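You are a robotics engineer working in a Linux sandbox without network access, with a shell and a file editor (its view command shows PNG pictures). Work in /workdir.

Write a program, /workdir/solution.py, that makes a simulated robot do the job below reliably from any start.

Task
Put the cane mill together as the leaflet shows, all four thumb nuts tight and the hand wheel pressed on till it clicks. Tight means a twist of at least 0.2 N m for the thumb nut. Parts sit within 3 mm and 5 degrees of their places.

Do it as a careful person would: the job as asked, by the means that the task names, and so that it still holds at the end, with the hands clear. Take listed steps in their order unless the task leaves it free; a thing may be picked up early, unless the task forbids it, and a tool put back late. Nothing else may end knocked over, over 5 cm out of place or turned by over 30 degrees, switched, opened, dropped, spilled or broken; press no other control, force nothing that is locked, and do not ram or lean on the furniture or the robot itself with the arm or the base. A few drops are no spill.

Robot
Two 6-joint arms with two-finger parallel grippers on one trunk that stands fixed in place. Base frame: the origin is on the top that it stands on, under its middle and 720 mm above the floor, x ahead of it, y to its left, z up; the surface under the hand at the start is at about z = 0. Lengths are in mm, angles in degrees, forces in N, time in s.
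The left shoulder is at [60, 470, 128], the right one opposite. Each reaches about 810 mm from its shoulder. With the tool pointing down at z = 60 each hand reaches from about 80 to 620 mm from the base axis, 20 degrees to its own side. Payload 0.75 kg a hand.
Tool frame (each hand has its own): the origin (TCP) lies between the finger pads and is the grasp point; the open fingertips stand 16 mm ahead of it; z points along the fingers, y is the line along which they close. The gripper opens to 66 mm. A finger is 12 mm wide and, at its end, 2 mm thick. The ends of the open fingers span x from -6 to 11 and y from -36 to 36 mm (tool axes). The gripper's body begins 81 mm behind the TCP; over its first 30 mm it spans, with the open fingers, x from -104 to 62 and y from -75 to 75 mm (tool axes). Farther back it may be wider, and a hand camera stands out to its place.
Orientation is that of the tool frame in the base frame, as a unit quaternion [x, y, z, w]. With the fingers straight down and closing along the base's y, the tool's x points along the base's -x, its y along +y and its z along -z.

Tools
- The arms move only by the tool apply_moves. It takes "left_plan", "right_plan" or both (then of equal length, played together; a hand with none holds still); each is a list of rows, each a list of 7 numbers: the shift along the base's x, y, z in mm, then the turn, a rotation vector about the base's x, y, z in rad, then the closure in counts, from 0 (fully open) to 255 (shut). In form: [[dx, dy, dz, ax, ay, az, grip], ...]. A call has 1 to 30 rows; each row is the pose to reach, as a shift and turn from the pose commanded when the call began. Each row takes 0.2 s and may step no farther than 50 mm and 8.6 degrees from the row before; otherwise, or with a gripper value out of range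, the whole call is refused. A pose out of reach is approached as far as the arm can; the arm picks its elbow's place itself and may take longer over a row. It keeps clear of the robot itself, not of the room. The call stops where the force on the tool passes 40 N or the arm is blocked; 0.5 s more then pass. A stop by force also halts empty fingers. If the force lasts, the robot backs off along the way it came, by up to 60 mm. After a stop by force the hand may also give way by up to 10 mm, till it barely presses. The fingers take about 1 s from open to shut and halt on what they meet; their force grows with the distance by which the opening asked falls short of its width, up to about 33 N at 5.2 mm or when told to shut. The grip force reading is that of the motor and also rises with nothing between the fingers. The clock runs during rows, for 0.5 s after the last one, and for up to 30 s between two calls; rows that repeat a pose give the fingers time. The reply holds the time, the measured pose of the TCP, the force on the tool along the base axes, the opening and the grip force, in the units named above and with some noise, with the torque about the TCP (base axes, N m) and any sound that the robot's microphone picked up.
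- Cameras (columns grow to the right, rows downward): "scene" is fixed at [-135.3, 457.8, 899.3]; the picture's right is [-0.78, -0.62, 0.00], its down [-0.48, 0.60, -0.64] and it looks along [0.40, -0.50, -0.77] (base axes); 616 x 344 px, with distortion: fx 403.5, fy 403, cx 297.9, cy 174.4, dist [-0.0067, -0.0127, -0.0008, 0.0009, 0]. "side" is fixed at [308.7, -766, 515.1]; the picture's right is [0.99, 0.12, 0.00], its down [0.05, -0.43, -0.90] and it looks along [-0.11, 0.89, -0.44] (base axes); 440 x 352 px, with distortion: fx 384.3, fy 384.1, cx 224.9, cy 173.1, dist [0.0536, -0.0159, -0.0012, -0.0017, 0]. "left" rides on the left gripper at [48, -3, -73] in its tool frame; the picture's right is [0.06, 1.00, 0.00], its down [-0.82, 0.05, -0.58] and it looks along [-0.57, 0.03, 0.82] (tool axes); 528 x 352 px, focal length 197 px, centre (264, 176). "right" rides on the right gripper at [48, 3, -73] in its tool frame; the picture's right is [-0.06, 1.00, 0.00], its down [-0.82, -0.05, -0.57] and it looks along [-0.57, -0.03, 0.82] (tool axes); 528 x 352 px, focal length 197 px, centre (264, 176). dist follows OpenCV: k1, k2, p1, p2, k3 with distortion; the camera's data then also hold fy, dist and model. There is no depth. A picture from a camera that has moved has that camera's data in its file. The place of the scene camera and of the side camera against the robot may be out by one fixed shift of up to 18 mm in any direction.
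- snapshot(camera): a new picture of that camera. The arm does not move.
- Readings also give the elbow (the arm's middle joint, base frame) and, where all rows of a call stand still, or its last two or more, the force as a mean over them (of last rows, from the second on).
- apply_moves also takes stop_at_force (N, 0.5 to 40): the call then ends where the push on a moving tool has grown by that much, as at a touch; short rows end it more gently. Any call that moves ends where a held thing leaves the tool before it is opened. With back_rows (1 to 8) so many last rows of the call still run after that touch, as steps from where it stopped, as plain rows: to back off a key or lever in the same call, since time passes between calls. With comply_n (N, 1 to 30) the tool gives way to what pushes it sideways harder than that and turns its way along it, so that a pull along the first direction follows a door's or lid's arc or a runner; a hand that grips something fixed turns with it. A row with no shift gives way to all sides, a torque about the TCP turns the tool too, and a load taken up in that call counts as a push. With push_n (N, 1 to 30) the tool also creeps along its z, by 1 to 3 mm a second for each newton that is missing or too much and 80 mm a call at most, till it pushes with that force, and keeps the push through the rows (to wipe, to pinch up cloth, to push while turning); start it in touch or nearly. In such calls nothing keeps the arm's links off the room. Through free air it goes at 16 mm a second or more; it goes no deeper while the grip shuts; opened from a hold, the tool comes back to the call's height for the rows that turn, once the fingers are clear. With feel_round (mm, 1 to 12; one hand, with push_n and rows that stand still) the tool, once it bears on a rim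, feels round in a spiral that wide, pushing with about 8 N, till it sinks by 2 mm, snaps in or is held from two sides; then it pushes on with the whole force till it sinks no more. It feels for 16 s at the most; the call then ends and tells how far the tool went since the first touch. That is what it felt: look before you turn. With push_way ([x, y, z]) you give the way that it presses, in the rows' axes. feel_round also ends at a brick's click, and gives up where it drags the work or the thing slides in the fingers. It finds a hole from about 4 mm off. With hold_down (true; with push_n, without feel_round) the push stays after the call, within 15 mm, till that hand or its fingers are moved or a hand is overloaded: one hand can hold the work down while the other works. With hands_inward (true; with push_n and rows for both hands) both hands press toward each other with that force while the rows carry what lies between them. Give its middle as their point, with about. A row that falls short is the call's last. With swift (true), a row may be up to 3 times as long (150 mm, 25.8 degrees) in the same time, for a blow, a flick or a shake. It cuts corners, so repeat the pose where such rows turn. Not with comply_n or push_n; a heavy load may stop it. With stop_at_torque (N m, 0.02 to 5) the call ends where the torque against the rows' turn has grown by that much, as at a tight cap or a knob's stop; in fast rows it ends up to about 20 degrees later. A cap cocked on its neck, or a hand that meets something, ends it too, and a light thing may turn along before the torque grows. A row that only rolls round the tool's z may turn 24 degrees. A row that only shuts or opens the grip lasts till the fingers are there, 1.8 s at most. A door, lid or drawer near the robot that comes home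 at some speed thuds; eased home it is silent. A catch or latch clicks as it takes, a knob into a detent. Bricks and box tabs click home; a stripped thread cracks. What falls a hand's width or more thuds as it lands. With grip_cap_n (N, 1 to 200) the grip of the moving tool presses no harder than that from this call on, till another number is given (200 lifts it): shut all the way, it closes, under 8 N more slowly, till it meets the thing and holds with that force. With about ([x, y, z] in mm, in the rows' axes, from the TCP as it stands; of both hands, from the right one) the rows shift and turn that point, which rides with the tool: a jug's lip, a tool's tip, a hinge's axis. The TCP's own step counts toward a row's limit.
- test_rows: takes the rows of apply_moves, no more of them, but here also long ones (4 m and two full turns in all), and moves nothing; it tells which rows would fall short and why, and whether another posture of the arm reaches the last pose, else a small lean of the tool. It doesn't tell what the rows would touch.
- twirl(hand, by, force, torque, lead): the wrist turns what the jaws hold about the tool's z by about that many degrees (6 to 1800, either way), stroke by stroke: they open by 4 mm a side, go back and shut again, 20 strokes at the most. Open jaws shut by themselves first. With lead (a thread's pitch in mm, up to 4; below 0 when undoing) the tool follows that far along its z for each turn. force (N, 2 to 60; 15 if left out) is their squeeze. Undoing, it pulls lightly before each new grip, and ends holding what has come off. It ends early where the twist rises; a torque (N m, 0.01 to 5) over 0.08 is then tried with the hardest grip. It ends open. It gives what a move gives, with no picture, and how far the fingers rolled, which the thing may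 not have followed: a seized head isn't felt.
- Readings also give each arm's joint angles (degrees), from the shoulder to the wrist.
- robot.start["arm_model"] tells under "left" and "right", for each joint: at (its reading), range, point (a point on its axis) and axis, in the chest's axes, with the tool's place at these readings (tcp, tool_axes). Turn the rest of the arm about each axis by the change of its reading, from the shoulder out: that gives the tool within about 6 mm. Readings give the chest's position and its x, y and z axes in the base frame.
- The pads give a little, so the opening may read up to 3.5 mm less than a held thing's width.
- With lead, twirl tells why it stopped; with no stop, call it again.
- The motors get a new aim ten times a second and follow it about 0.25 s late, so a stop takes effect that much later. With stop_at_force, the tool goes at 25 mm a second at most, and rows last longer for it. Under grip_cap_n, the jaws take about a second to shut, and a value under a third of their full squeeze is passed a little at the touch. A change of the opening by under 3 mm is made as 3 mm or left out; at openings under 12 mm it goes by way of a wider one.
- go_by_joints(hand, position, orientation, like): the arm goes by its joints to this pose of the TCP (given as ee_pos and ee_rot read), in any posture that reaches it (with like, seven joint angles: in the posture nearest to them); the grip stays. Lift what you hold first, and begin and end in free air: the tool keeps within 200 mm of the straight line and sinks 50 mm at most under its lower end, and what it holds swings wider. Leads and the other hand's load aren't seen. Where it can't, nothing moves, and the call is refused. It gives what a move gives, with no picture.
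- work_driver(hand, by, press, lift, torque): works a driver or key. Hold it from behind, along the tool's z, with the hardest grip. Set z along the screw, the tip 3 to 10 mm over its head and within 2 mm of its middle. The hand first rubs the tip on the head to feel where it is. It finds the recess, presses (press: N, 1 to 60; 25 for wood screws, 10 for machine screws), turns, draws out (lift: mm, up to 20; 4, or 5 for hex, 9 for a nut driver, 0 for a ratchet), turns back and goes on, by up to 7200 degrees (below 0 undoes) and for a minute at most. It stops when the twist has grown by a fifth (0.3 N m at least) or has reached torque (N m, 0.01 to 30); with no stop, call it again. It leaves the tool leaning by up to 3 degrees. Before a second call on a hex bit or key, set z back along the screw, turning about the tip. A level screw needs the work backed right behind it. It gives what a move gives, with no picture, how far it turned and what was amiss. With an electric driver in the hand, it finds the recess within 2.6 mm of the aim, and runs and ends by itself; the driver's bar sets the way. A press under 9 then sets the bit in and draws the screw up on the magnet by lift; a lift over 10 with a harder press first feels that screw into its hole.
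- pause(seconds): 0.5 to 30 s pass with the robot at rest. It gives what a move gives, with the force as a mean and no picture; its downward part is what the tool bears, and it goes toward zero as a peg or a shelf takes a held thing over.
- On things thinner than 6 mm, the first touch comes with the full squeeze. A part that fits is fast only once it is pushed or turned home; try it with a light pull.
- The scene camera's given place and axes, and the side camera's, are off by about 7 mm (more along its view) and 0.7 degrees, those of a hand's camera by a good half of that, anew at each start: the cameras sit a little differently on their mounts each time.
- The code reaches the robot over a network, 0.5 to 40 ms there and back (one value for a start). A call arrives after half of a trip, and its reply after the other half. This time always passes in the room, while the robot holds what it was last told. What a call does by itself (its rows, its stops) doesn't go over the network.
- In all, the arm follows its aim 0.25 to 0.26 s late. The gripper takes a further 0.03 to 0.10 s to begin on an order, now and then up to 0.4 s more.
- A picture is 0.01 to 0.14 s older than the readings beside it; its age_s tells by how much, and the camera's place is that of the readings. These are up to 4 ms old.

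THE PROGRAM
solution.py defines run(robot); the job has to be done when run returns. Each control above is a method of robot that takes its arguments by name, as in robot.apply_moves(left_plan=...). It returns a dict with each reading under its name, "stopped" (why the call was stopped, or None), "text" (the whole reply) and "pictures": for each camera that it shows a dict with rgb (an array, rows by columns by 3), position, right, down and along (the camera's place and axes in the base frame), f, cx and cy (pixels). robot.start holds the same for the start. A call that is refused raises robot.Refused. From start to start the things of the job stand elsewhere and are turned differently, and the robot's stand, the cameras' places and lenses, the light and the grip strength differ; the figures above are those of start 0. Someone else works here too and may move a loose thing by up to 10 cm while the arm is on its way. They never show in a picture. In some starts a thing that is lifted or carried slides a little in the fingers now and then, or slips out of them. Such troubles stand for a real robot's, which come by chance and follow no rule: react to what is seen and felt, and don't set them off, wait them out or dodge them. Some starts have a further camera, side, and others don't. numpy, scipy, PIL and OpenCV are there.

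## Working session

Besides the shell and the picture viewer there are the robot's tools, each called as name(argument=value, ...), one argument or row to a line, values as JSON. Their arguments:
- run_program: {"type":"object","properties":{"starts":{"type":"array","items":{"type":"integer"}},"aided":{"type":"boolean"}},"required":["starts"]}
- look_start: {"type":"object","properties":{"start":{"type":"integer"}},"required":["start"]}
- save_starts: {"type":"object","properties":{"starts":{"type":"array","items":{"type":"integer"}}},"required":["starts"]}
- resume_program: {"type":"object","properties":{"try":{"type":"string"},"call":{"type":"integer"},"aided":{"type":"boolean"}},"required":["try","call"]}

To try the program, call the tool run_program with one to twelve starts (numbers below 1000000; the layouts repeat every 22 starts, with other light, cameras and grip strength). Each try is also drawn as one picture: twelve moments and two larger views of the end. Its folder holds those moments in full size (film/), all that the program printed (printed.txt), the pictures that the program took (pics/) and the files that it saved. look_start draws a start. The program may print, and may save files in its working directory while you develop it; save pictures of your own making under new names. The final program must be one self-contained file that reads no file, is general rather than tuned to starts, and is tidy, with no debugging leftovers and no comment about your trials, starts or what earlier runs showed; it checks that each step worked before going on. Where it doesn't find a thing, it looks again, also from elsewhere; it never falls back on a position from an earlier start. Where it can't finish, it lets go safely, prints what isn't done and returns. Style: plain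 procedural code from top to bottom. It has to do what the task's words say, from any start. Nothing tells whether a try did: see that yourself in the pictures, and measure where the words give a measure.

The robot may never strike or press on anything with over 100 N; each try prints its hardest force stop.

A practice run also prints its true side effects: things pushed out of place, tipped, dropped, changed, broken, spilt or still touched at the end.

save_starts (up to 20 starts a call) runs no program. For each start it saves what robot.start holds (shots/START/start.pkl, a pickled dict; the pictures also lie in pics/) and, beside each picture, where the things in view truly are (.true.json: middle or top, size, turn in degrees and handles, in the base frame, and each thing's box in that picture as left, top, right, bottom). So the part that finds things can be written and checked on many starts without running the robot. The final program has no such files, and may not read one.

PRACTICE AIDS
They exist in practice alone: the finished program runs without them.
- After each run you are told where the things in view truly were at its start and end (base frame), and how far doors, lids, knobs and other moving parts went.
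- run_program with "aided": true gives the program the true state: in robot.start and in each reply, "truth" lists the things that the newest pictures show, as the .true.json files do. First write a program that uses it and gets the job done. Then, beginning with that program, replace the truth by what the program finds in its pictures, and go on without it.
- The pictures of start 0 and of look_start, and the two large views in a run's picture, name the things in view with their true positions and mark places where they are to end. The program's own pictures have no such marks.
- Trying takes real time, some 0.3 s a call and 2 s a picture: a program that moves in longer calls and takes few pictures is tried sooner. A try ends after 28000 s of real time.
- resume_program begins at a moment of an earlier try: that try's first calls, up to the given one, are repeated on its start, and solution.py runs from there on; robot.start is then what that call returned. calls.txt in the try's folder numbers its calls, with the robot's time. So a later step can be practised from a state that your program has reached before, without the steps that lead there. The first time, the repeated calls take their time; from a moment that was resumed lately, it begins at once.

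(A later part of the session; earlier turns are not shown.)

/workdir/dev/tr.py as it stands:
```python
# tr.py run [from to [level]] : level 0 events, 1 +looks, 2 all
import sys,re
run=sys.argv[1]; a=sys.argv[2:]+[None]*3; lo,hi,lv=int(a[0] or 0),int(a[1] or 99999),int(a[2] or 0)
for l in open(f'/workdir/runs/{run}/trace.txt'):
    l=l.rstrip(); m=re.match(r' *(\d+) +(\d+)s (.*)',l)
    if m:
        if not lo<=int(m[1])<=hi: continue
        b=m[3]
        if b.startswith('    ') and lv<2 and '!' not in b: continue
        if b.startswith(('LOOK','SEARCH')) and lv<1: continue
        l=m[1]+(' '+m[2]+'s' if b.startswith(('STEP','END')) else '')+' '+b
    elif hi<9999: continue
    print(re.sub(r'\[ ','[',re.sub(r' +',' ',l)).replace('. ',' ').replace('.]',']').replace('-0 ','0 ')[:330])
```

run_program(
  starts=[10,11,12,13,14,16,17,18,19,23],
)

```text
start 10: the program ran to its end; ended at 1450 s after 1074 calls; force stops 0; side effects: none; picture: runs/038_start10/film.png
truly, at the start (base frame, mm): cane mill frame middle [268.0, 28.0, 93.0], turned -88.0 degrees; short roller middle [104.0, 249.0, 35.0], turned 2.0 degrees; long roller middle [178.0, 250.0, 35.0], turned 2.0 degrees; juice pan middle [291.0, 190.0, 24.0], turned -88.0 degrees; nylon block middle [291.0, 320.0, 33.0], turned -88.0 degrees; brass saddle middle [304.0, -122.0, 24.0], turned -88.0 degrees; nylon block middle [293.0, 265.0, 33.0], turned -88.0 degrees; brass saddle middle [169.0, -128.0, 24.0], turned -88.0 degrees; mill cover middle [311.0, -225.0, 23.0], turned -88.0 degrees; thumb nut middle [122.0, 112.0, 20.0], turned -88.0 degrees; thumb nut middle [125.0, 52.0, 20.0], turned -88.0 degrees; thumb nut middle [127.0, -8.0, 20.0], turned -88.0 degrees;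 thumb nut middle [130.0, -67.0, 20.0], turned -88.0 degrees; hand wheel middle [168.0, -232.0, 41.0], turned -88.0 degrees; cane mill leaflet middle [510.0, 16.0, 333.0], turned -89.0 degrees; cane mill board middle [223.0, 27.0, 12.0], turned -88.0 degrees
truly, at the end (base frame, mm): cane mill frame middle [263.0, 22.0, 93.0], turned -92.0 degrees; short roller middle [263.0, 28.0, 86.0], turned -1.0 degrees; long roller middle [263.0, 13.0, 128.0], turned -2.0 degrees; juice pan middle [263.0, 22.0, 44.0], turned -92.0 degrees; nylon block middle [264.0, 63.0, 108.0], turned -92.0 degrees; brass saddle middle [264.0, 62.0, 141.0], turned -92.0 degrees; nylon block middle [262.0, -18.0, 108.0], turned -92.0 degrees; brass saddle middle [262.0, -17.0, 141.0], turned 88.0 degrees; mill cover middle [263.0, 22.0, 164.0], turned -91.0 degrees; thumb nut middle [237.0, 63.0, 165.0], turned 149.0 degrees; thumb nut middle [291.0, 61.0, 165.0], turned 30.0 degrees; thumb nut middle [235.0, -17.0, 165.0], turned -138.0 degrees; thumb nut middle [289.0, -19.0, 165.0], turned 100.0 degrees; hand wheel middle [259.0, -68.0, 128.0], turned 178.0 degrees; cane mill board middle [222.0, 26.0, 12.0], turned -88.0 degrees
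The mill is put together.

start 11: the program ran to its end; ended at 1397 s after 1015 calls; force stops 0; side effects: none; picture: runs/038_start11/film.png
truly, at the start (base frame, mm): cane mill frame middle [260.0, 38.0, 93.0], turned -91.0 degrees; short roller middle [107.0, 266.0, 35.0], turned -1.0 degrees; long roller middle [181.0, 264.0, 35.0], turned -1.0 degrees; juice pan middle [291.0, 198.0, 24.0], turned -91.0 degrees; nylon block middle [297.0, 328.0, 33.0], turned -91.0 degrees; brass saddle middle [288.0, -114.0, 24.0], turned -91.0 degrees; nylon block middle [297.0, 273.0, 33.0], turned -91.0 degrees; brass saddle middle [153.0, -113.0, 24.0], turned -91.0 degrees; mill cover middle [290.0, -217.0, 23.0], turned -91.0 degrees; thumb nut middle [118.0, 129.0, 20.0], turned -91.0 degrees; thumb nut middle [118.0, 69.0, 20.0], turned -91.0 degrees; thumb nut middle [117.0, 9.0, 20.0], turned -91.0 degrees; thumb nut middle [117.0, -51.0, 20.0], turned -91.0 degrees; hand wheel middle [147.0, -218.0, 41.0], turned -91.0 degrees; cane mill leaflet middle [493.0, 27.0, 333.0], turned -90.0 degrees
truly, at the end (base frame, mm): cane mill frame middle [259.0, 39.0, 93.0], turned -91.0 degrees; short roller middle [260.0, 45.0, 86.0], turned -1.0 degrees; long roller middle [259.0, 31.0, 128.0], turned 0.0 degrees; juice pan middle [258.0, 40.0, 44.0], turned -91.0 degrees; nylon block middle [259.0, 80.0, 108.0], turned -91.0 degrees; brass saddle middle [259.0, 79.0, 141.0], turned -91.0 degrees; nylon block middle [259.0, -1.0, 108.0], turned -91.0 degrees; brass saddle middle [258.0, -2.0, 141.0], turned 89.0 degrees; mill cover middle [260.0, 38.0, 164.0], turned -90.0 degrees; thumb nut middle [233.0, 79.0, 165.0], turned 150.0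 degrees; thumb nut middle [287.0, 79.0, 165.0], turned 111.0 degrees; thumb nut middle [232.0, -1.0, 165.0], turned -135.0 degrees; thumb nut middle [286.0, -1.0, 165.0], turned -140.0 degrees; hand wheel middle [260.0, -50.0, 129.0], turned 0.0 degrees; cane mill board middle [214.0, 39.0, 12.0], turned -91.0 degrees; cane mill leaflet middle [493.0, 27.0, 333.0], turned -90.0 degrees
The mill is put together.

start 12: the program ran to its end; ended at 1387 s after 988 calls; force stops 0; side effects: none; picture: runs/038_start12/film.png
truly, at the start (base frame, mm): cane mill frame middle [259.0, 21.0, 93.0], turned -92.0 degrees; short roller middle [112.0, 254.0, 35.0], turned -2.0 degrees; long roller middle [186.0, 250.0, 35.0], turned -2.0 degrees; juice pan middle [294.0, 180.0, 24.0], turned -92.0 degrees; nylon block middle [304.0, 310.0, 33.0], turned -92.0 degrees; brass saddle middle [284.0, -131.0, 24.0], turned -92.0 degrees; nylon block middle [302.0, 255.0, 33.0], turned -92.0 degrees; brass saddle middle [149.0, -127.0, 24.0], turned -92.0 degrees; mill cover middle [284.0, -234.0, 23.0], turned -92.0 degrees; thumb nut middle [120.0, 116.0, 20.0], turned -92.0 degrees; thumb nut middle [118.0, 56.0, 20.0], turned -92.0 degrees; thumb nut middle [116.0, -4.0, 20.0], turned -92.0 degrees; thumb nut middle [114.0, -64.0, 20.0], turned -92.0 degrees; hand wheel middle [141.0, -231.0, 41.0], turned -92.0 degrees; cane mill leaflet middle [495.0, -6.0, 333.0], turned -90.0 degrees; cane mill board middle [214.0, 23.0, 12.0], turned -92.0 degrees
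truly, at the end (base frame, mm): cane mill frame middle [259.0, 21.0, 93.0], turned -92.0 degrees; short roller middle [259.0, 28.0, 86.0], turned -2.0 degrees; long roller middle [258.0, 13.0, 128.0], turned -2.0 degrees; juice pan middle [259.0, 21.0, 44.0], turned -92.0 degrees; nylon block middle [260.0, 62.0, 108.0], turned 88.0 degrees; brass saddle middle [260.0, 62.0, 141.0], turned -92.0 degrees; nylon block middle [257.0, -18.0, 108.0], turned -92.0 degrees; brass saddle middle [257.0, -19.0, 141.0], turned -92.0 degrees; mill cover middle [258.0, 21.0, 164.0], turned -92.0 degrees; thumb nut middle [233.0, 62.0, 165.0], turned -66.0 degrees; thumb nut middle [287.0, 60.0, 165.0], turned 141.0 degrees; thumb nut middle [230.0, -18.0, 165.0], turned -16.0 degrees; thumb nut middle [284.0, -20.0, 165.0], turned -158.0 degrees; hand wheel middle [256.0, -67.0, 127.0], turned -2.0 degrees; cane mill board middle [214.0, 23.0, 12.0], turned -92.0 degrees
The mill is put together.

start 13: the program ran to its end; ended at 1496 s after 1093 calls; force stops 0; side effects: none; picture: runs/038_start13/film.png
truly, at the start (base frame, mm): cane mill frame middle [275.0, -17.0, 93.0], turned -86.0 degrees; short roller middle [104.0, 198.0, 35.0], turned 4.0 degrees; long roller middle [178.0, 202.0, 35.0], turned 4.0 degrees; juice pan middle [293.0, 144.0, 24.0], turned -86.0 degrees; nylon block middle [289.0, 274.0, 33.0], turned -86.0 degrees; brass saddle middle [316.0, -167.0, 24.0], turned -86.0 degrees; nylon block middle [293.0, 220.0, 33.0], turned -86.0 degrees; brass saddle middle [181.0, -177.0, 24.0], turned -86.0 degrees; mill cover middle [326.0, -269.0, 23.0], turned -86.0 degrees; thumb nut middle [127.0, 62.0, 20.0], turned -86.0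 degrees; thumb nut middle [131.0, 2.0, 20.0], turned -86.0 degrees; thumb nut middle [135.0, -58.0, 20.0], turned -86.0 degrees; thumb nut middle [140.0, -117.0, 20.0], turned -86.0 degrees; hand wheel middle [184.0, -281.0, 41.0], turned -86.0 degrees; cane mill leaflet middle [487.0, 44.0, 333.0], turned -90.0 degrees; cane mill board middle [230.0, -21.0, 12.0], turned -86.0 degrees
truly, at the end (base frame, mm): cane mill frame middle [274.0, -16.0, 93.0], turned -86.0 degrees; short roller middle [274.0, -10.0, 86.0], turned 4.0 degrees; long roller middle [275.0, -24.0, 128.0], turned 4.0 degrees; juice pan middle [275.0, -17.0, 44.0], turned -86.0 degrees; nylon block middle [272.0, 24.0, 108.0], turned -86.0 degrees; brass saddle middle [272.0, 24.0, 141.0], turned -86.0 degrees; nylon block middle [278.0, -57.0, 108.0], turned -86.0 degrees; brass saddle middle [277.0, -56.0, 141.0], turned 94.0 degrees; mill cover middle [276.0, -18.0, 164.0], turned -86.0 degrees; thumb nut middle [245.0, 22.0, 165.0], turned -41.0 degrees; thumb nut middle [298.0, 25.0, 165.0], turned 44.0 degrees; thumb nut middle [250.0, -58.0, 165.0], turned -123.0 degrees; thumb nut middle [304.0, -54.0, 165.0], turned 55.0 degrees; hand wheel middle [280.0, -105.0, 128.0], turned -176.0 degrees; cane mill board middle [230.0, -20.0, 12.0], turned -86.0 degrees; cane mill leaflet middle [487.0, 44.0, 333.0], turned -90.0 degrees
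The mill is put together.

start 14: the program ran to its end; ended at 553 s after 262 calls; force stops 0; side effects: none; picture: runs/038_start14/film.png
truly, at the start (base frame, mm): cane mill frame middle [272.0, 26.0, 93.0], turned -87.0 degrees; short roller middle [105.0, 245.0, 35.0], turned 3.0 degrees; long roller middle [179.0, 247.0, 35.0], turned 3.0 degrees; juice pan middle [293.0, 187.0, 24.0], turned -87.0 degrees; nylon block middle [291.0, 317.0, 33.0], turned -87.0 degrees; brass saddle middle [310.0, -124.0, 24.0], turned -87.0 degrees; nylon block middle [294.0, 263.0, 33.0], turned -87.0 degrees; brass saddle middle [175.0, -131.0, 24.0], turned -87.0 degrees; mill cover middle [318.0, -227.0, 23.0], turned -87.0 degrees; thumb nut middle [125.0, 108.0, 20.0], turned -87.0 degrees; thumb nut middle [128.0, 49.0, 20.0], turned -87.0 degrees; thumb nut middle [131.0, -11.0, 20.0], turned -87.0 degrees; thumb nut middle [134.0, -71.0, 20.0], turned -87.0 degrees; hand wheel middle [175.0, -236.0, 41.0], turned -87.0 degrees; cane mill leaflet middle [499.0, 39.0, 333.0], turned -90.0 degrees; cane mill board middle [227.0, 24.0, 12.0], turned -87.0 degrees
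truly, at the end (base frame, mm): cane mill frame middle [271.0, 26.0, 93.0], turned -87.0 degrees; short roller middle [271.0, 33.0, 86.0], turned 3.0 degrees; long roller middle [271.0, 19.0, 128.0], turned 3.0 degrees; juice pan middle [270.0, 26.0, 44.0], turned -87.0 degrees; nylon block middle [269.0, 67.0, 108.0], turned -87.0 degrees; brass saddle middle [260.0, -97.0, 24.0], turned -91.0 degrees; nylon block middle [273.0, -14.0, 108.0], turned -87.0 degrees; brass saddle middle [175.0, -131.0, 24.0], turned -87.0 degrees; mill cover middle [318.0, -227.0, 23.0], turned -87.0 degrees; thumb nut middle [125.0, 109.0, 20.0], turned -87.0 degrees; thumb nut middle [128.0, 49.0, 20.0], turned -87.0 degrees; thumb nut middle [131.0, -11.0, 20.0], turned -87.0 degrees; thumb nut middle [134.0, -71.0, 20.0], turned -87.0 degrees; hand wheel middle [175.0, -236.0, 41.0], turned -87.0 degrees; cane mill board middle [227.0, 24.0, 12.0], turned -87.0 degrees; cane mill leaflet middle [499.0, 39.0, 333.0], turned -90.0 degrees
Not done: left saddle, right saddle, cover, thumb nut 1, thumb nut 2, thumb nut 3, thumb nut 4, hand wheel

start 16: the program ran to its end; ended at 572 s after 287 calls; force stops 0; side effects: none; picture: runs/038_start16/film.png
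truly, at the start (base frame, mm): cane mill frame middle [252.0, 26.0, 93.0], turned -92.0 degrees; short roller middle [103.0, 257.0, 35.0], turned -2.0 degrees; long roller middle [177.0, 254.0, 35.0], turned -2.0 degrees; juice pan middle [286.0, 186.0, 24.0], turned -92.0 degrees; nylon block middle [294.0, 315.0, 33.0], turned -92.0 degrees; brass saddle middle [277.0, -126.0, 24.0], turned -92.0 degrees; nylon block middle [293.0, 260.0, 33.0], turned -92.0 degrees; brass saddle middle [143.0, -123.0, 24.0], turned -92.0 degrees; mill cover middle [278.0, -229.0, 23.0], turned -92.0 degrees; thumb nut middle [112.0, 120.0, 20.0], turned -92.0 degrees; thumb nut middle [110.0, 60.0, 20.0], turned -92.0 degrees; thumb nut middle [109.0, 0.0, 20.0], turned -92.0 degrees; thumb nut middle [107.0, -60.0, 20.0], turned -92.0 degrees; hand wheel middle [135.0, -227.0, 41.0], turned -92.0 degrees; cane mill leaflet middle [493.0, 6.0, 333.0], turned -92.0 degrees; cane mill board middle [207.0, 28.0, 12.0], turned -92.0 degrees
truly, at the end (base frame, mm): cane mill frame middle [252.0, 27.0, 93.0], turned -92.0 degrees; short roller middle [252.0, 31.0, 86.0], turned -1.0 degrees; long roller middle [251.0, 19.0, 128.0], turned -1.0 degrees; juice pan middle [251.0, 27.0, 44.0], turned -92.0 degrees; nylon block middle [252.0, 67.0, 108.0], turned -92.0 degrees; brass saddle middle [229.0, -91.0, 24.0], turned -94.0 degrees; nylon block middle [250.0, -13.0, 108.0], turned -92.0 degrees; brass saddle middle [142.0, -123.0, 24.0], turned -92.0 degrees; mill cover middle [278.0, -229.0, 23.0], turned -92.0 degrees; thumb nut middle [112.0, 120.0, 20.0], turned -92.0 degrees; thumb nut middle [110.0, 60.0, 20.0], turned -92.0 degrees; thumb nut middle [109.0, 0.0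, 20.0], turned -92.0 degrees; thumb nut middle [107.0, -60.0, 20.0], turned -92.0 degrees; hand wheel middle [135.0, -227.0, 41.0], turned -92.0 degrees; cane mill board middle [207.0, 28.0, 12.0], turned -92.0 degrees
Not done: left saddle, right saddle, cover, thumb nut 1, thumb nut 2, thumb nut 3, thumb nut 4, hand wheel

start 17: the program ran to its end; ended at 1362 s after 987 calls; force stops 0; side effects: none; picture: runs/038_start17/film.png
truly, at the start (base frame, mm): cane mill frame middle [256.0, 47.0, 93.0], turned -90.0 degrees; short roller middle [102.0, 274.0, 35.0], turned 0.0 degrees; long roller middle [176.0, 273.0, 35.0], turned 0.0 degrees; juice pan middle [286.0, 207.0, 24.0], turned -90.0 degrees; nylon block middle [291.0, 337.0, 33.0], turned -90.0 degrees; brass saddle middle [287.0, -105.0, 24.0], turned -90.0 degrees; nylon block middle [291.0, 282.0, 33.0], turned -90.0 degrees; brass saddle middle [152.0, -105.0, 24.0], turned -90.0 degrees; mill cover middle [290.0, -208.0, 23.0], turned -90.0 degrees; thumb nut middle [114.0, 137.0, 20.0], turned -90.0 degrees; thumb nut middle [114.0, 77.0, 20.0], turned -90.0 degrees; thumb nut middle [114.0, 17.0, 20.0], turned -90.0 degrees; thumb nut middle [115.0, -43.0, 20.0], turned -90.0 degrees; hand wheel middle [147.0, -209.0, 41.0], turned -90.0 degrees; cane mill leaflet middle [495.0, 14.0, 333.0], turned -88.0 degrees; cane mill board middle [211.0, 47.0, 12.0], turned -90.0 degrees
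truly, at the end (base frame, mm): cane mill frame middle [253.0, 51.0, 93.0], turned -92.0 degrees; short roller middle [253.0, 57.0, 86.0], turned -2.0 degrees; long roller middle [253.0, 43.0, 128.0], turned -2.0 degrees; juice pan middle [253.0, 51.0, 44.0], turned -90.0 degrees; nylon block middle [254.0, 91.0, 108.0], turned -92.0 degrees; brass saddle middle [254.0, 91.0, 141.0], turned 88.0 degrees; nylon block middle [251.0, 11.0, 108.0], turned -92.0 degrees; brass saddle middle [251.0, 11.0, 141.0], turned 87.0 degrees; mill cover middle [254.0, 52.0, 164.0], turned -92.0 degrees; thumb nut middle [228.0, 92.0, 165.0], turned -63.0 degrees; thumb nut middle [282.0, 90.0, 165.0], turned 26.0 degrees; thumb nut middle [225.0, 12.0, 165.0], turned -176.0 degrees; thumb nut middle [279.0, 10.0, 165.0], turned -131.0 degrees; hand wheel middle [250.0, -38.0, 127.0], turned -2.0 degrees; cane mill board middle [211.0, 48.0, 12.0], turned -90.0 degrees
The mill is put together.

start 18: the program ran to its end; ended at 1463 s after 1075 calls; force stops 0; side effects: none; picture: runs/038_start18/film.png
truly, at the start (base frame, mm): cane mill frame middle [269.0, -30.0, 93.0], turned -88.0 degrees; short roller middle [109.0, 193.0, 35.0], turned 1.0 degrees; long roller middle [183.0, 194.0, 35.0], turned 1.0 degrees; juice pan middle [295.0, 131.0, 24.0], turned -88.0 degrees; nylon block middle [296.0, 261.0, 33.0], turned -88.0 degrees; brass saddle middle [303.0, -181.0, 24.0], turned -88.0 degrees; nylon block middle [298.0, 206.0, 33.0], turned -88.0 degrees; brass saddle middle [168.0, -184.0, 24.0], turned -88.0 degrees; mill cover middle [309.0, -284.0, 23.0], turned -88.0 degrees; thumb nut middle [125.0, 56.0, 20.0], turned -88.0 degrees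; thumb nut middle [126.0, -4.0, 20.0], turned -88.0 degrees; thumb nut middle [128.0, -63.0, 20.0], turned -88.0 degrees; thumb nut middle [129.0, -123.0, 20.0], turned -88.0 degrees; hand wheel middle [166.0, -289.0, 41.0], turned -88.0 degrees; cane mill leaflet middle [502.0, 15.0, 333.0], turned -87.0 degrees; cane mill board middle [224.0, -31.0, 12.0], turned -88.0 degrees
truly, at the end (base frame, mm): cane mill frame middle [269.0, -29.0, 93.0], turned -89.0 degrees; short roller middle [268.0, -23.0, 86.0], turned 1.0 degrees; long roller middle [269.0, -38.0, 128.0], turned 1.0 degrees; juice pan middle [269.0, -31.0, 44.0], turned -89.0 degrees; nylon block middle [268.0, 11.0, 108.0], turned -89.0 degrees; brass saddle middle [267.0, 10.0, 141.0], turned -89.0 degrees; nylon block middle [270.0, -70.0, 108.0], turned 91.0 degrees; brass saddle middle [270.0, -70.0, 141.0], turned 91.0 degrees; mill cover middle [270.0, -28.0, 164.0], turned -89.0 degrees; thumb nut middle [241.0, 10.0, 165.0], turned -93.0 degrees; thumb nut middle [295.0, 11.0, 165.0], turned 146.0 degrees; thumb nut middle [243.0, -70.0, 165.0], turned -111.0 degrees; thumb nut middle [297.0, -69.0, 165.0], turned 39.0 degrees; hand wheel middle [269.0, -118.0, 127.0], turned -179.0 degrees; cane mill board middle [224.0, -31.0, 12.0], turned -89.0 degrees
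The mill is put together.

start 19: the program ran to its end; ended at 1176 s after 718 calls; force stops 0; side effects: none; picture: runs/038_start19/film.png
truly, at the start (base frame, mm): cane mill frame middle [255.0, -12.0, 93.0], turned -93.0 degrees; short roller middle [111.0, 222.0, 35.0], turned -3.0 degrees; long roller middle [185.0, 217.0, 35.0], turned -3.0 degrees; juice pan middle [292.0, 146.0, 24.0], turned -93.0 degrees; nylon block middle [303.0, 276.0, 33.0], turned -93.0 degrees; brass saddle middle [277.0, -165.0, 24.0], turned -93.0 degrees; nylon block middle [301.0, 221.0, 33.0], turned -93.0 degrees; brass saddle middle [142.0, -159.0, 24.0], turned -93.0 degrees; mill cover middle [275.0, -268.0, 23.0], turned -93.0 degrees; thumb nut middle [117.0, 85.0, 20.0], turned -93.0 degrees; thumb nut middle [114.0, 25.0, 20.0], turned -93.0 degrees; thumb nut middle [111.0, -35.0, 20.0], turned -93.0 degrees; thumb nut middle [108.0, -95.0, 20.0], turned -93.0 degrees; hand wheel middle [132.0, -263.0, 41.0], turned -93.0 degrees; cane mill leaflet middle [511.0, 28.0, 333.0], turned -90.0 degrees; cane mill board middle [210.0, -10.0, 12.0], turned -93.0 degrees
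truly, at the end (base frame, mm): cane mill frame middle [254.0, -12.0, 93.0], turned -93.0 degrees; short roller middle [254.0, -6.0, 86.0], turned -3.0 degrees; long roller middle [254.0, -21.0, 128.0], turned -3.0 degrees; juice pan middle [253.0, -11.0, 44.0], turned -93.0 degrees; nylon block middle [256.0, 29.0, 108.0], turned -93.0 degrees; brass saddle middle [257.0, 27.0, 141.0], turned 87.0 degrees; nylon block middle [252.0, -53.0, 108.0], turned 87.0 degrees; brass saddle middle [252.0, -53.0, 141.0], turned -93.0 degrees; mill cover middle [256.0, -13.0, 164.0], turned 87.0 degrees; thumb nut middle [140.0, 10.0, 20.0], turned -89.0 degrees; thumb nut middle [283.0, 27.0, 165.0], turned -92.0 degrees; thumb nut middle [225.0, -51.0, 165.0], turned -138.0 degrees; thumb nut middle [279.0, -53.0, 165.0], turned 49.0 degrees; hand wheel middle [132.0, -263.0, 41.0], turned -93.0 degrees; cane mill board middle [209.0, -10.0, 12.0], turned -93.0 degrees
Not done: thumb nut 4, thumb nut 1, thumb nut 2, thumb nut 3, hand wheel

start 23: the program ran to its end; ended at 1416 s after 1036 calls; force stops 0; side effects: none; picture: runs/038_start23/film.png
truly, at the start (base frame, mm): cane mill frame middle [254.0, -5.0, 93.0], turned -88.0 degrees; short roller middle [92.0, 217.0, 35.0], turned 2.0 degrees; long roller middle [166.0, 218.0, 35.0], turned 2.0 degrees; juice pan middle [279.0, 156.0, 24.0], turned -88.0 degrees; nylon block middle [279.0, 286.0, 33.0], turned -88.0 degrees; brass saddle middle [289.0, -156.0, 24.0], turned -88.0 degrees; nylon block middle [281.0, 231.0, 33.0], turned -88.0 degrees; brass saddle middle [154.0, -160.0, 24.0], turned -88.0 degrees; mill cover middle [295.0, -259.0, 23.0], turned -88.0 degrees;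 thumb nut middle [109.0, 80.0, 20.0], turned -88.0 degrees; thumb nut middle [111.0, 20.0, 20.0], turned -88.0 degrees; thumb nut middle [113.0, -39.0, 20.0], turned -88.0 degrees; thumb nut middle [115.0, -99.0, 20.0], turned -88.0 degrees; hand wheel middle [152.0, -265.0, 41.0], turned -88.0 degrees; cane mill leaflet middle [502.0, -3.0, 333.0], turned -93.0 degrees; cane mill board middle [209.0, -6.0, 12.0], turned -88.0 degrees
truly, at the end (base frame, mm): cane mill frame middle [254.0, -5.0, 93.0], turned -88.0 degrees; short roller middle [253.0, 1.0, 86.0], turned 2.0 degrees; long roller middle [253.0, -13.0, 128.0], turned 2.0 degrees; juice pan middle [254.0, -4.0, 44.0], turned -88.0 degrees; nylon block middle [252.0, 36.0, 108.0], turned -88.0 degrees; brass saddle middle [252.0, 35.0, 141.0], turned 92.0 degrees; nylon block middle [254.0, -45.0, 108.0], turned 92.0 degrees; brass saddle middle [255.0, -45.0, 141.0], turned -88.0 degrees; mill cover middle [254.0, -6.0, 164.0], turned -88.0 degrees; thumb nut middle [225.0, 35.0, 165.0], turned -61.0 degrees; thumb nut middle [279.0, 36.0, 165.0], turned 7.0 degrees; thumb nut middle [228.0, -45.0, 165.0], turned -145.0 degrees; thumb nut middle [282.0, -44.0, 165.0], turned -144.0 degrees; hand wheel middle [257.0, -93.0, 128.0], turned 2.0 degrees; cane mill board middle [209.0, -6.0, 12.0], turned -88.0 degrees
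The mill is put together.
```

```bash
cd /workdir; python3 dev/rep.py 038
```

```text
038_start10 1074 calls 1423s twist |41|38||41|36|40|16 34|43|33 wheel [ -0.3 -60.9 117.8]
    695 the fingers missed the nut; 1033 wheel: snap; 1074 PRINT The mill is put together.
038_start11 1015 calls 1377s twist |20 34|32|44|31|35|34|20 43|44 wheel [ -0.1 -59. 116.5]
    593 a pose is out of reach; 598; 974 wheel: snap; 1015 PRINT The mill is put together.
038_start12 988 calls 1330s twist |34|19 27|32|26|29|28|33|34 wheel [ -1. -59.1 117.2]
    457 a pose is out of reach; 949 wheel: snap; 988 PRINT The mill is put together.
038_start13 1093 calls 1461s twist |42|31|28|40|35|38|44|40 wheel [ -0.2 -59. 117.7]
    1055 wheel: snap; 1093 PRINT The mill is put together.
038_start14 262 calls 952s twist  wheel 
    216 the saddle isn't seen where it should be; 228 FIND_AGAIN 22.5s saddle [260.2 -93.9 12. ] [ -18.6 -121.3 0.1] t[-0. 0.1] y-3.4; 228 no hand can take the saddle; 233; 238; 243; 248; 253; 258 a pose is out of reach; 261; 262 PRINT Not done: left saddle, right saddle, cover, thumb nut 1, thumb nut 2, thumb nut 3, thumb nut 4, hand wheel
038_start16 287 calls 929s twist  wheel 
    125 the block slipped out of the fingers; 138 FIND_AGAIN 18.5s block [294.6 264.5 12. ] [ 35.9 239.1 -0.6] t[0. 0.1] y4.6; 244 the saddle isn't seen where it should be; 255 FIND_AGAIN 23.1s saddle [230.3 -91.6 12. ] [ -19.7 -118.8 0.2] t[0. 0.2] y-2.9; 255 no hand can take the saddle; 260; 265; 270; 275; 280; 283 a pose is out of reach; 286; 287 PRINT Not done: left saddle, right saddle, cover, thumb nut 1, thumb nut 2, thumb nut 3, thumb nut 4, hand wheel
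038_start17 987 calls 1409s twist |24|29|41|24|43|32|27|34 wheel [ -0.9 -59.5 117.1]
    947 wheel: snap; 987 PRINT The mill is put together.
038_start18 1075 calls 1373s twist |31|26|41|18 42|33|43|35|30 wheel [ -0.6 -58.9 116.4]
    1034 wheel: snap; 1075 PRINT The mill is put together.
038_start19 718 calls 1268s twist |35|32|40 wheel 
    671 the nut isn't seen where it should be; 684 FIND_AGAIN 8.1s nut [141. 8.3 12. ] [-115.2 16.1 -0.2] ax[-0.2 0. 57.3]; 684 no hand can take the nut; 689; 694; 699; 704; 709; 714 a pose is out of reach; 717; 718 PRINT Not done: thumb nut 4, thumb nut 1, thumb nut 2, thumb nut 3, hand wheel
038_start23 1036 calls 1327s twist |43|34|36|34|38|25|21 33|24 wheel [ 0.3 -60.6 116.7]
    997 wheel: snap; 1036 PRINT The mill is put together.
```

```bash
cd /workdir; python3 dev/tr.py 038_start16 121 127 2 | cut -c1-330; for s in 10 17; do python3 dev/tr.py 038_start$s 0 1300 0 | grep LET_GO | sed 's/LET_GO [0-9.]*s//; s/True.*frame//' | tr '\n' ';'; echo; done;  python3 dev/tr.py 038_start11 592 600 2 | cut -c1-400 | grep -B1 -E "TROUBLE"; python3 dev/tr.py 038_start14 253 262 2 | cut -c1-300 | grep -B1 TROUBLE; python3 dev/tr.py 038_start10 680 700 2 | cut -c1-130
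```

```text
121 LOOK l bo+70 lo+61 bl+72 bl+77
122 l 2 [-2.1 4.9 -17.4] F [1 -1 2] w 36.1 [291.6 260.3 61.8]
123 l 1 [-0.2 0.3 -8.4] F [0 0 3] w 36.1 [291.1 260.4 52.9]
124 l 1 [0.8 -2.2 2.9] F [-1 0 0] w 15.2 [290.3 261.4 52.1]
125 l 5 [1.8 -1.6 54.5] F [-1 0 -1] w 0.0 bl[36.7 234.6 49 ] t[0.1 -0.1] y-0.1 ! row 5 (left hand): the held thing left the tool
125 TROUBLE the block slipped out of the fingers
126 go_by l 1 [0 0 0] F [1 0 1] w 0.0 [291.6 260.5 100.2]
127 l 1 [0 0 0] F [1 -2 2] w 12.0 [291.2 260.8 99.8]
73  pan  [271.6 29.9 12.2];111  short roller  [271.8 30.3 12.4];145  block  [271.9 30 12.1];183  block  [271.9 30.2 12 ];215  long roller  [271.7 30.2 12.3];247  saddle  [271.8 30.1 12.1];281  saddle  [271.5 29.3 12 ];315  saddle  [272 30.4 12 ];346  cover  [271.7 30.2 12.1];374  nut  [272 30 11.7];513  nut  [271.8 30.3 12 ];631  nut  [271.9 30 11.9];800  nut  [267.8 24.1 12.2];1064  wheel  [267.8 24.2 11.8];
79  pan  [251.7 47.2 12.1];115  short roller  [250.2 49.6 12.4];148  block  [250.5 49.2 12 ];183  block  [250.2 49.1 12 ];215  long roller  [250.2 49.2 12.3];242  saddle  [250.3 49.1 12.1];278  saddle  [249.9 49 12.1];320  saddle  [250.2 49.7 11.9];350  cover  [250.2 49.1 12 ];380  nut  [249.4 49.6 12.3];503  nut  [250.1 47.9 12.1];618  nut  [250.5 49.3 12.1];734  nut  [250.3 49.5 12.3];977  wheel  [250.3 49.4 12.2];
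593 r 21 [-86.2 336.7 -160.8] F [-1 -8 0] w 45.5 [108 -72 122.9] ! right hand out of reach, approached as far as the arm can: row 18 (row 18: the arm would meet the robot's body; short by 3.0 mm and 0.0 degrees)
593 TROUBLE a pose is out of reach
--
598 r 3 [0.7 1.4 28.9] F [0 -1 -4] w 57.4 [107.2 -73.6 136 ] ! right hand out of reach, approached as far as the arm can: row 1 (row 1: the arm would meet the robot's body; short by 8.0 mm and 0.0 degrees)
598 TROUBLE a pose is out of reach
253 PLAN_STOPOVER 22.7s None
253 TROUBLE no hand can take the saddle
--
258 r 3 [1.9 -0.6 27.4] F [-5 -9 -10] w 66.0 [271.2 -112.2 365.1] ! right hand out of reach, approached as far as the arm can: row 3 (row 3: joint 5 at its end (1 is at the shoulder); short by 5.0 mm and 0.0 degrees)
258 TROUBLE a pose is out of reach
--
261 r 1 [0.9 2.1 4.1] F [1 0 4] w 66.0 [272 -110.9 361.6] ! right hand out of reach, approached as far as the arm can: row 1 (row 1: joint 5 at its end (1 is at the shoulder); short by 4.0 mm and 0.0 degrees)
261 TROUBLE a pose is out of reach
680 r 9 [0 0 -0] F [6 13 4] w 39.2 [300.6 -7.4 174.6]
681 LOOK r fr+78 bo+80 co+71 nu+74 nu+69 nu+79
682 r 1 [1.6 -4.7 12.1] F [6 11 3] w 39.2 [299.5 -9.4 186.6]
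683 r 1 [3.5 4.4 -8.7] F [-5 -11 -3] w 39.2 [302.3 -9.1 188.9]
684 r 1 [-6.3 -1.3 -13.2] F [1 0 3] w 39.2 [301.5 -10 179.9]
685 r 1 [1.9 -0.7 6.8] F [1 3 2] w 24.1 [300.1 -9.3 179.1]
686 r 9 [0 0 -0.6] F [5 5 1] w 24.1 stop_at=0.15 [301.7 -8.3 178.3]
687 r 1 [0 0 0] F [4 7 3] w 39.2 [299.6 -9.9 178.3]
688 r 9 [0 0 -0] F [17 17 -5] w 39.9 [327 -14 172]
689 LOOK r fr+75 bo+81 nu+81 nu+76 nu+78 bl+71
690 r 3 [-30.7 2 14.6] F [10 11 2] w 39.5 [285.2 -13.5 184.3]
691 r 2 [16.9 6.7 -9 ] F [-4 -13 -4] w 39.5 [291 -8.9 185.3]
692 r 1 [10 0.2 -4.9] F [-5 -12 -4] w 39.2 [296.5 -4.1 183.1]
693 r 1 [3.1 -7 -7.1] F [1 2 2] w 39.2 [297.2 -5.7 179.9]
694 r 1 [5.2 -0.2 6.2] F [-3 -7 -2] w 39.2 [300.3 -8.3 180.4]
695 r 1 [-2.5 0.3 3.4] F [2 0 0] w 17.1 [305.6 -8.5 180.6]
695 TROUBLE the fingers missed the nut
696 go_by r 1 [0 0 0] F [0 -1 5] w 16.8 [306.2 -7.8 180.4]
697 r 1 [0 0 0] F [0 0 2] w 28.7 [309.6 -10.1 175.8]
698 r 1 [1.2 1.4 0.5] F [-6 -12 -2] w 28.3 [309.1 -10.6 173.9]
699 r 2 [1.6 -2.5 26.4] F [-2 -3 -3] w 28.7 [309.2 -10.1 187.3]
700 r 3 [2.2 2.2 18.3] F [-6 -12 -5] w 28.7 [310.7 -7 215.8]
700 PLAN_STROKES 1.0s right (-150, 30)
```

```bash
cd /workdir; wc -l src/*.py; ls dev; ls runs | tail -15
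```

```text
   73 src/a_geo.py
   40 src/b_kin.py
  201 src/c_shapes.py
  170 src/d_belief.py
  159 src/e_vision.py
  190 src/f_look.py
  214 src/g_move.py
  105 src/h_plan.py
   95 src/i_find.py
  233 src/j_task.py
  147 src/k_nuts.py
   79 src/l_run.py
 1706 total
ba.py
ba0.pkl
base0.py
build.py
ed.py
geo.py
hooks.py
kin.py
lib.py
logwrap.py
mk.sh
mont.py
plot.py
pmodels.py
pvis.py
rep.py
rlog.py
see.py
smoke.py
t1.py
t10.py
t11.py
t2.py
t3.py
t4.py
t5.py
t6.py
t7.py
t8.py
t9.py
tr.py
034_start7
034_start9
035_start10
036_start9
037_start9
038_start10
038_start11
038_start12
038_start13
038_start14
038_start16
038_start17
038_start18
038_start19
038_start23
```

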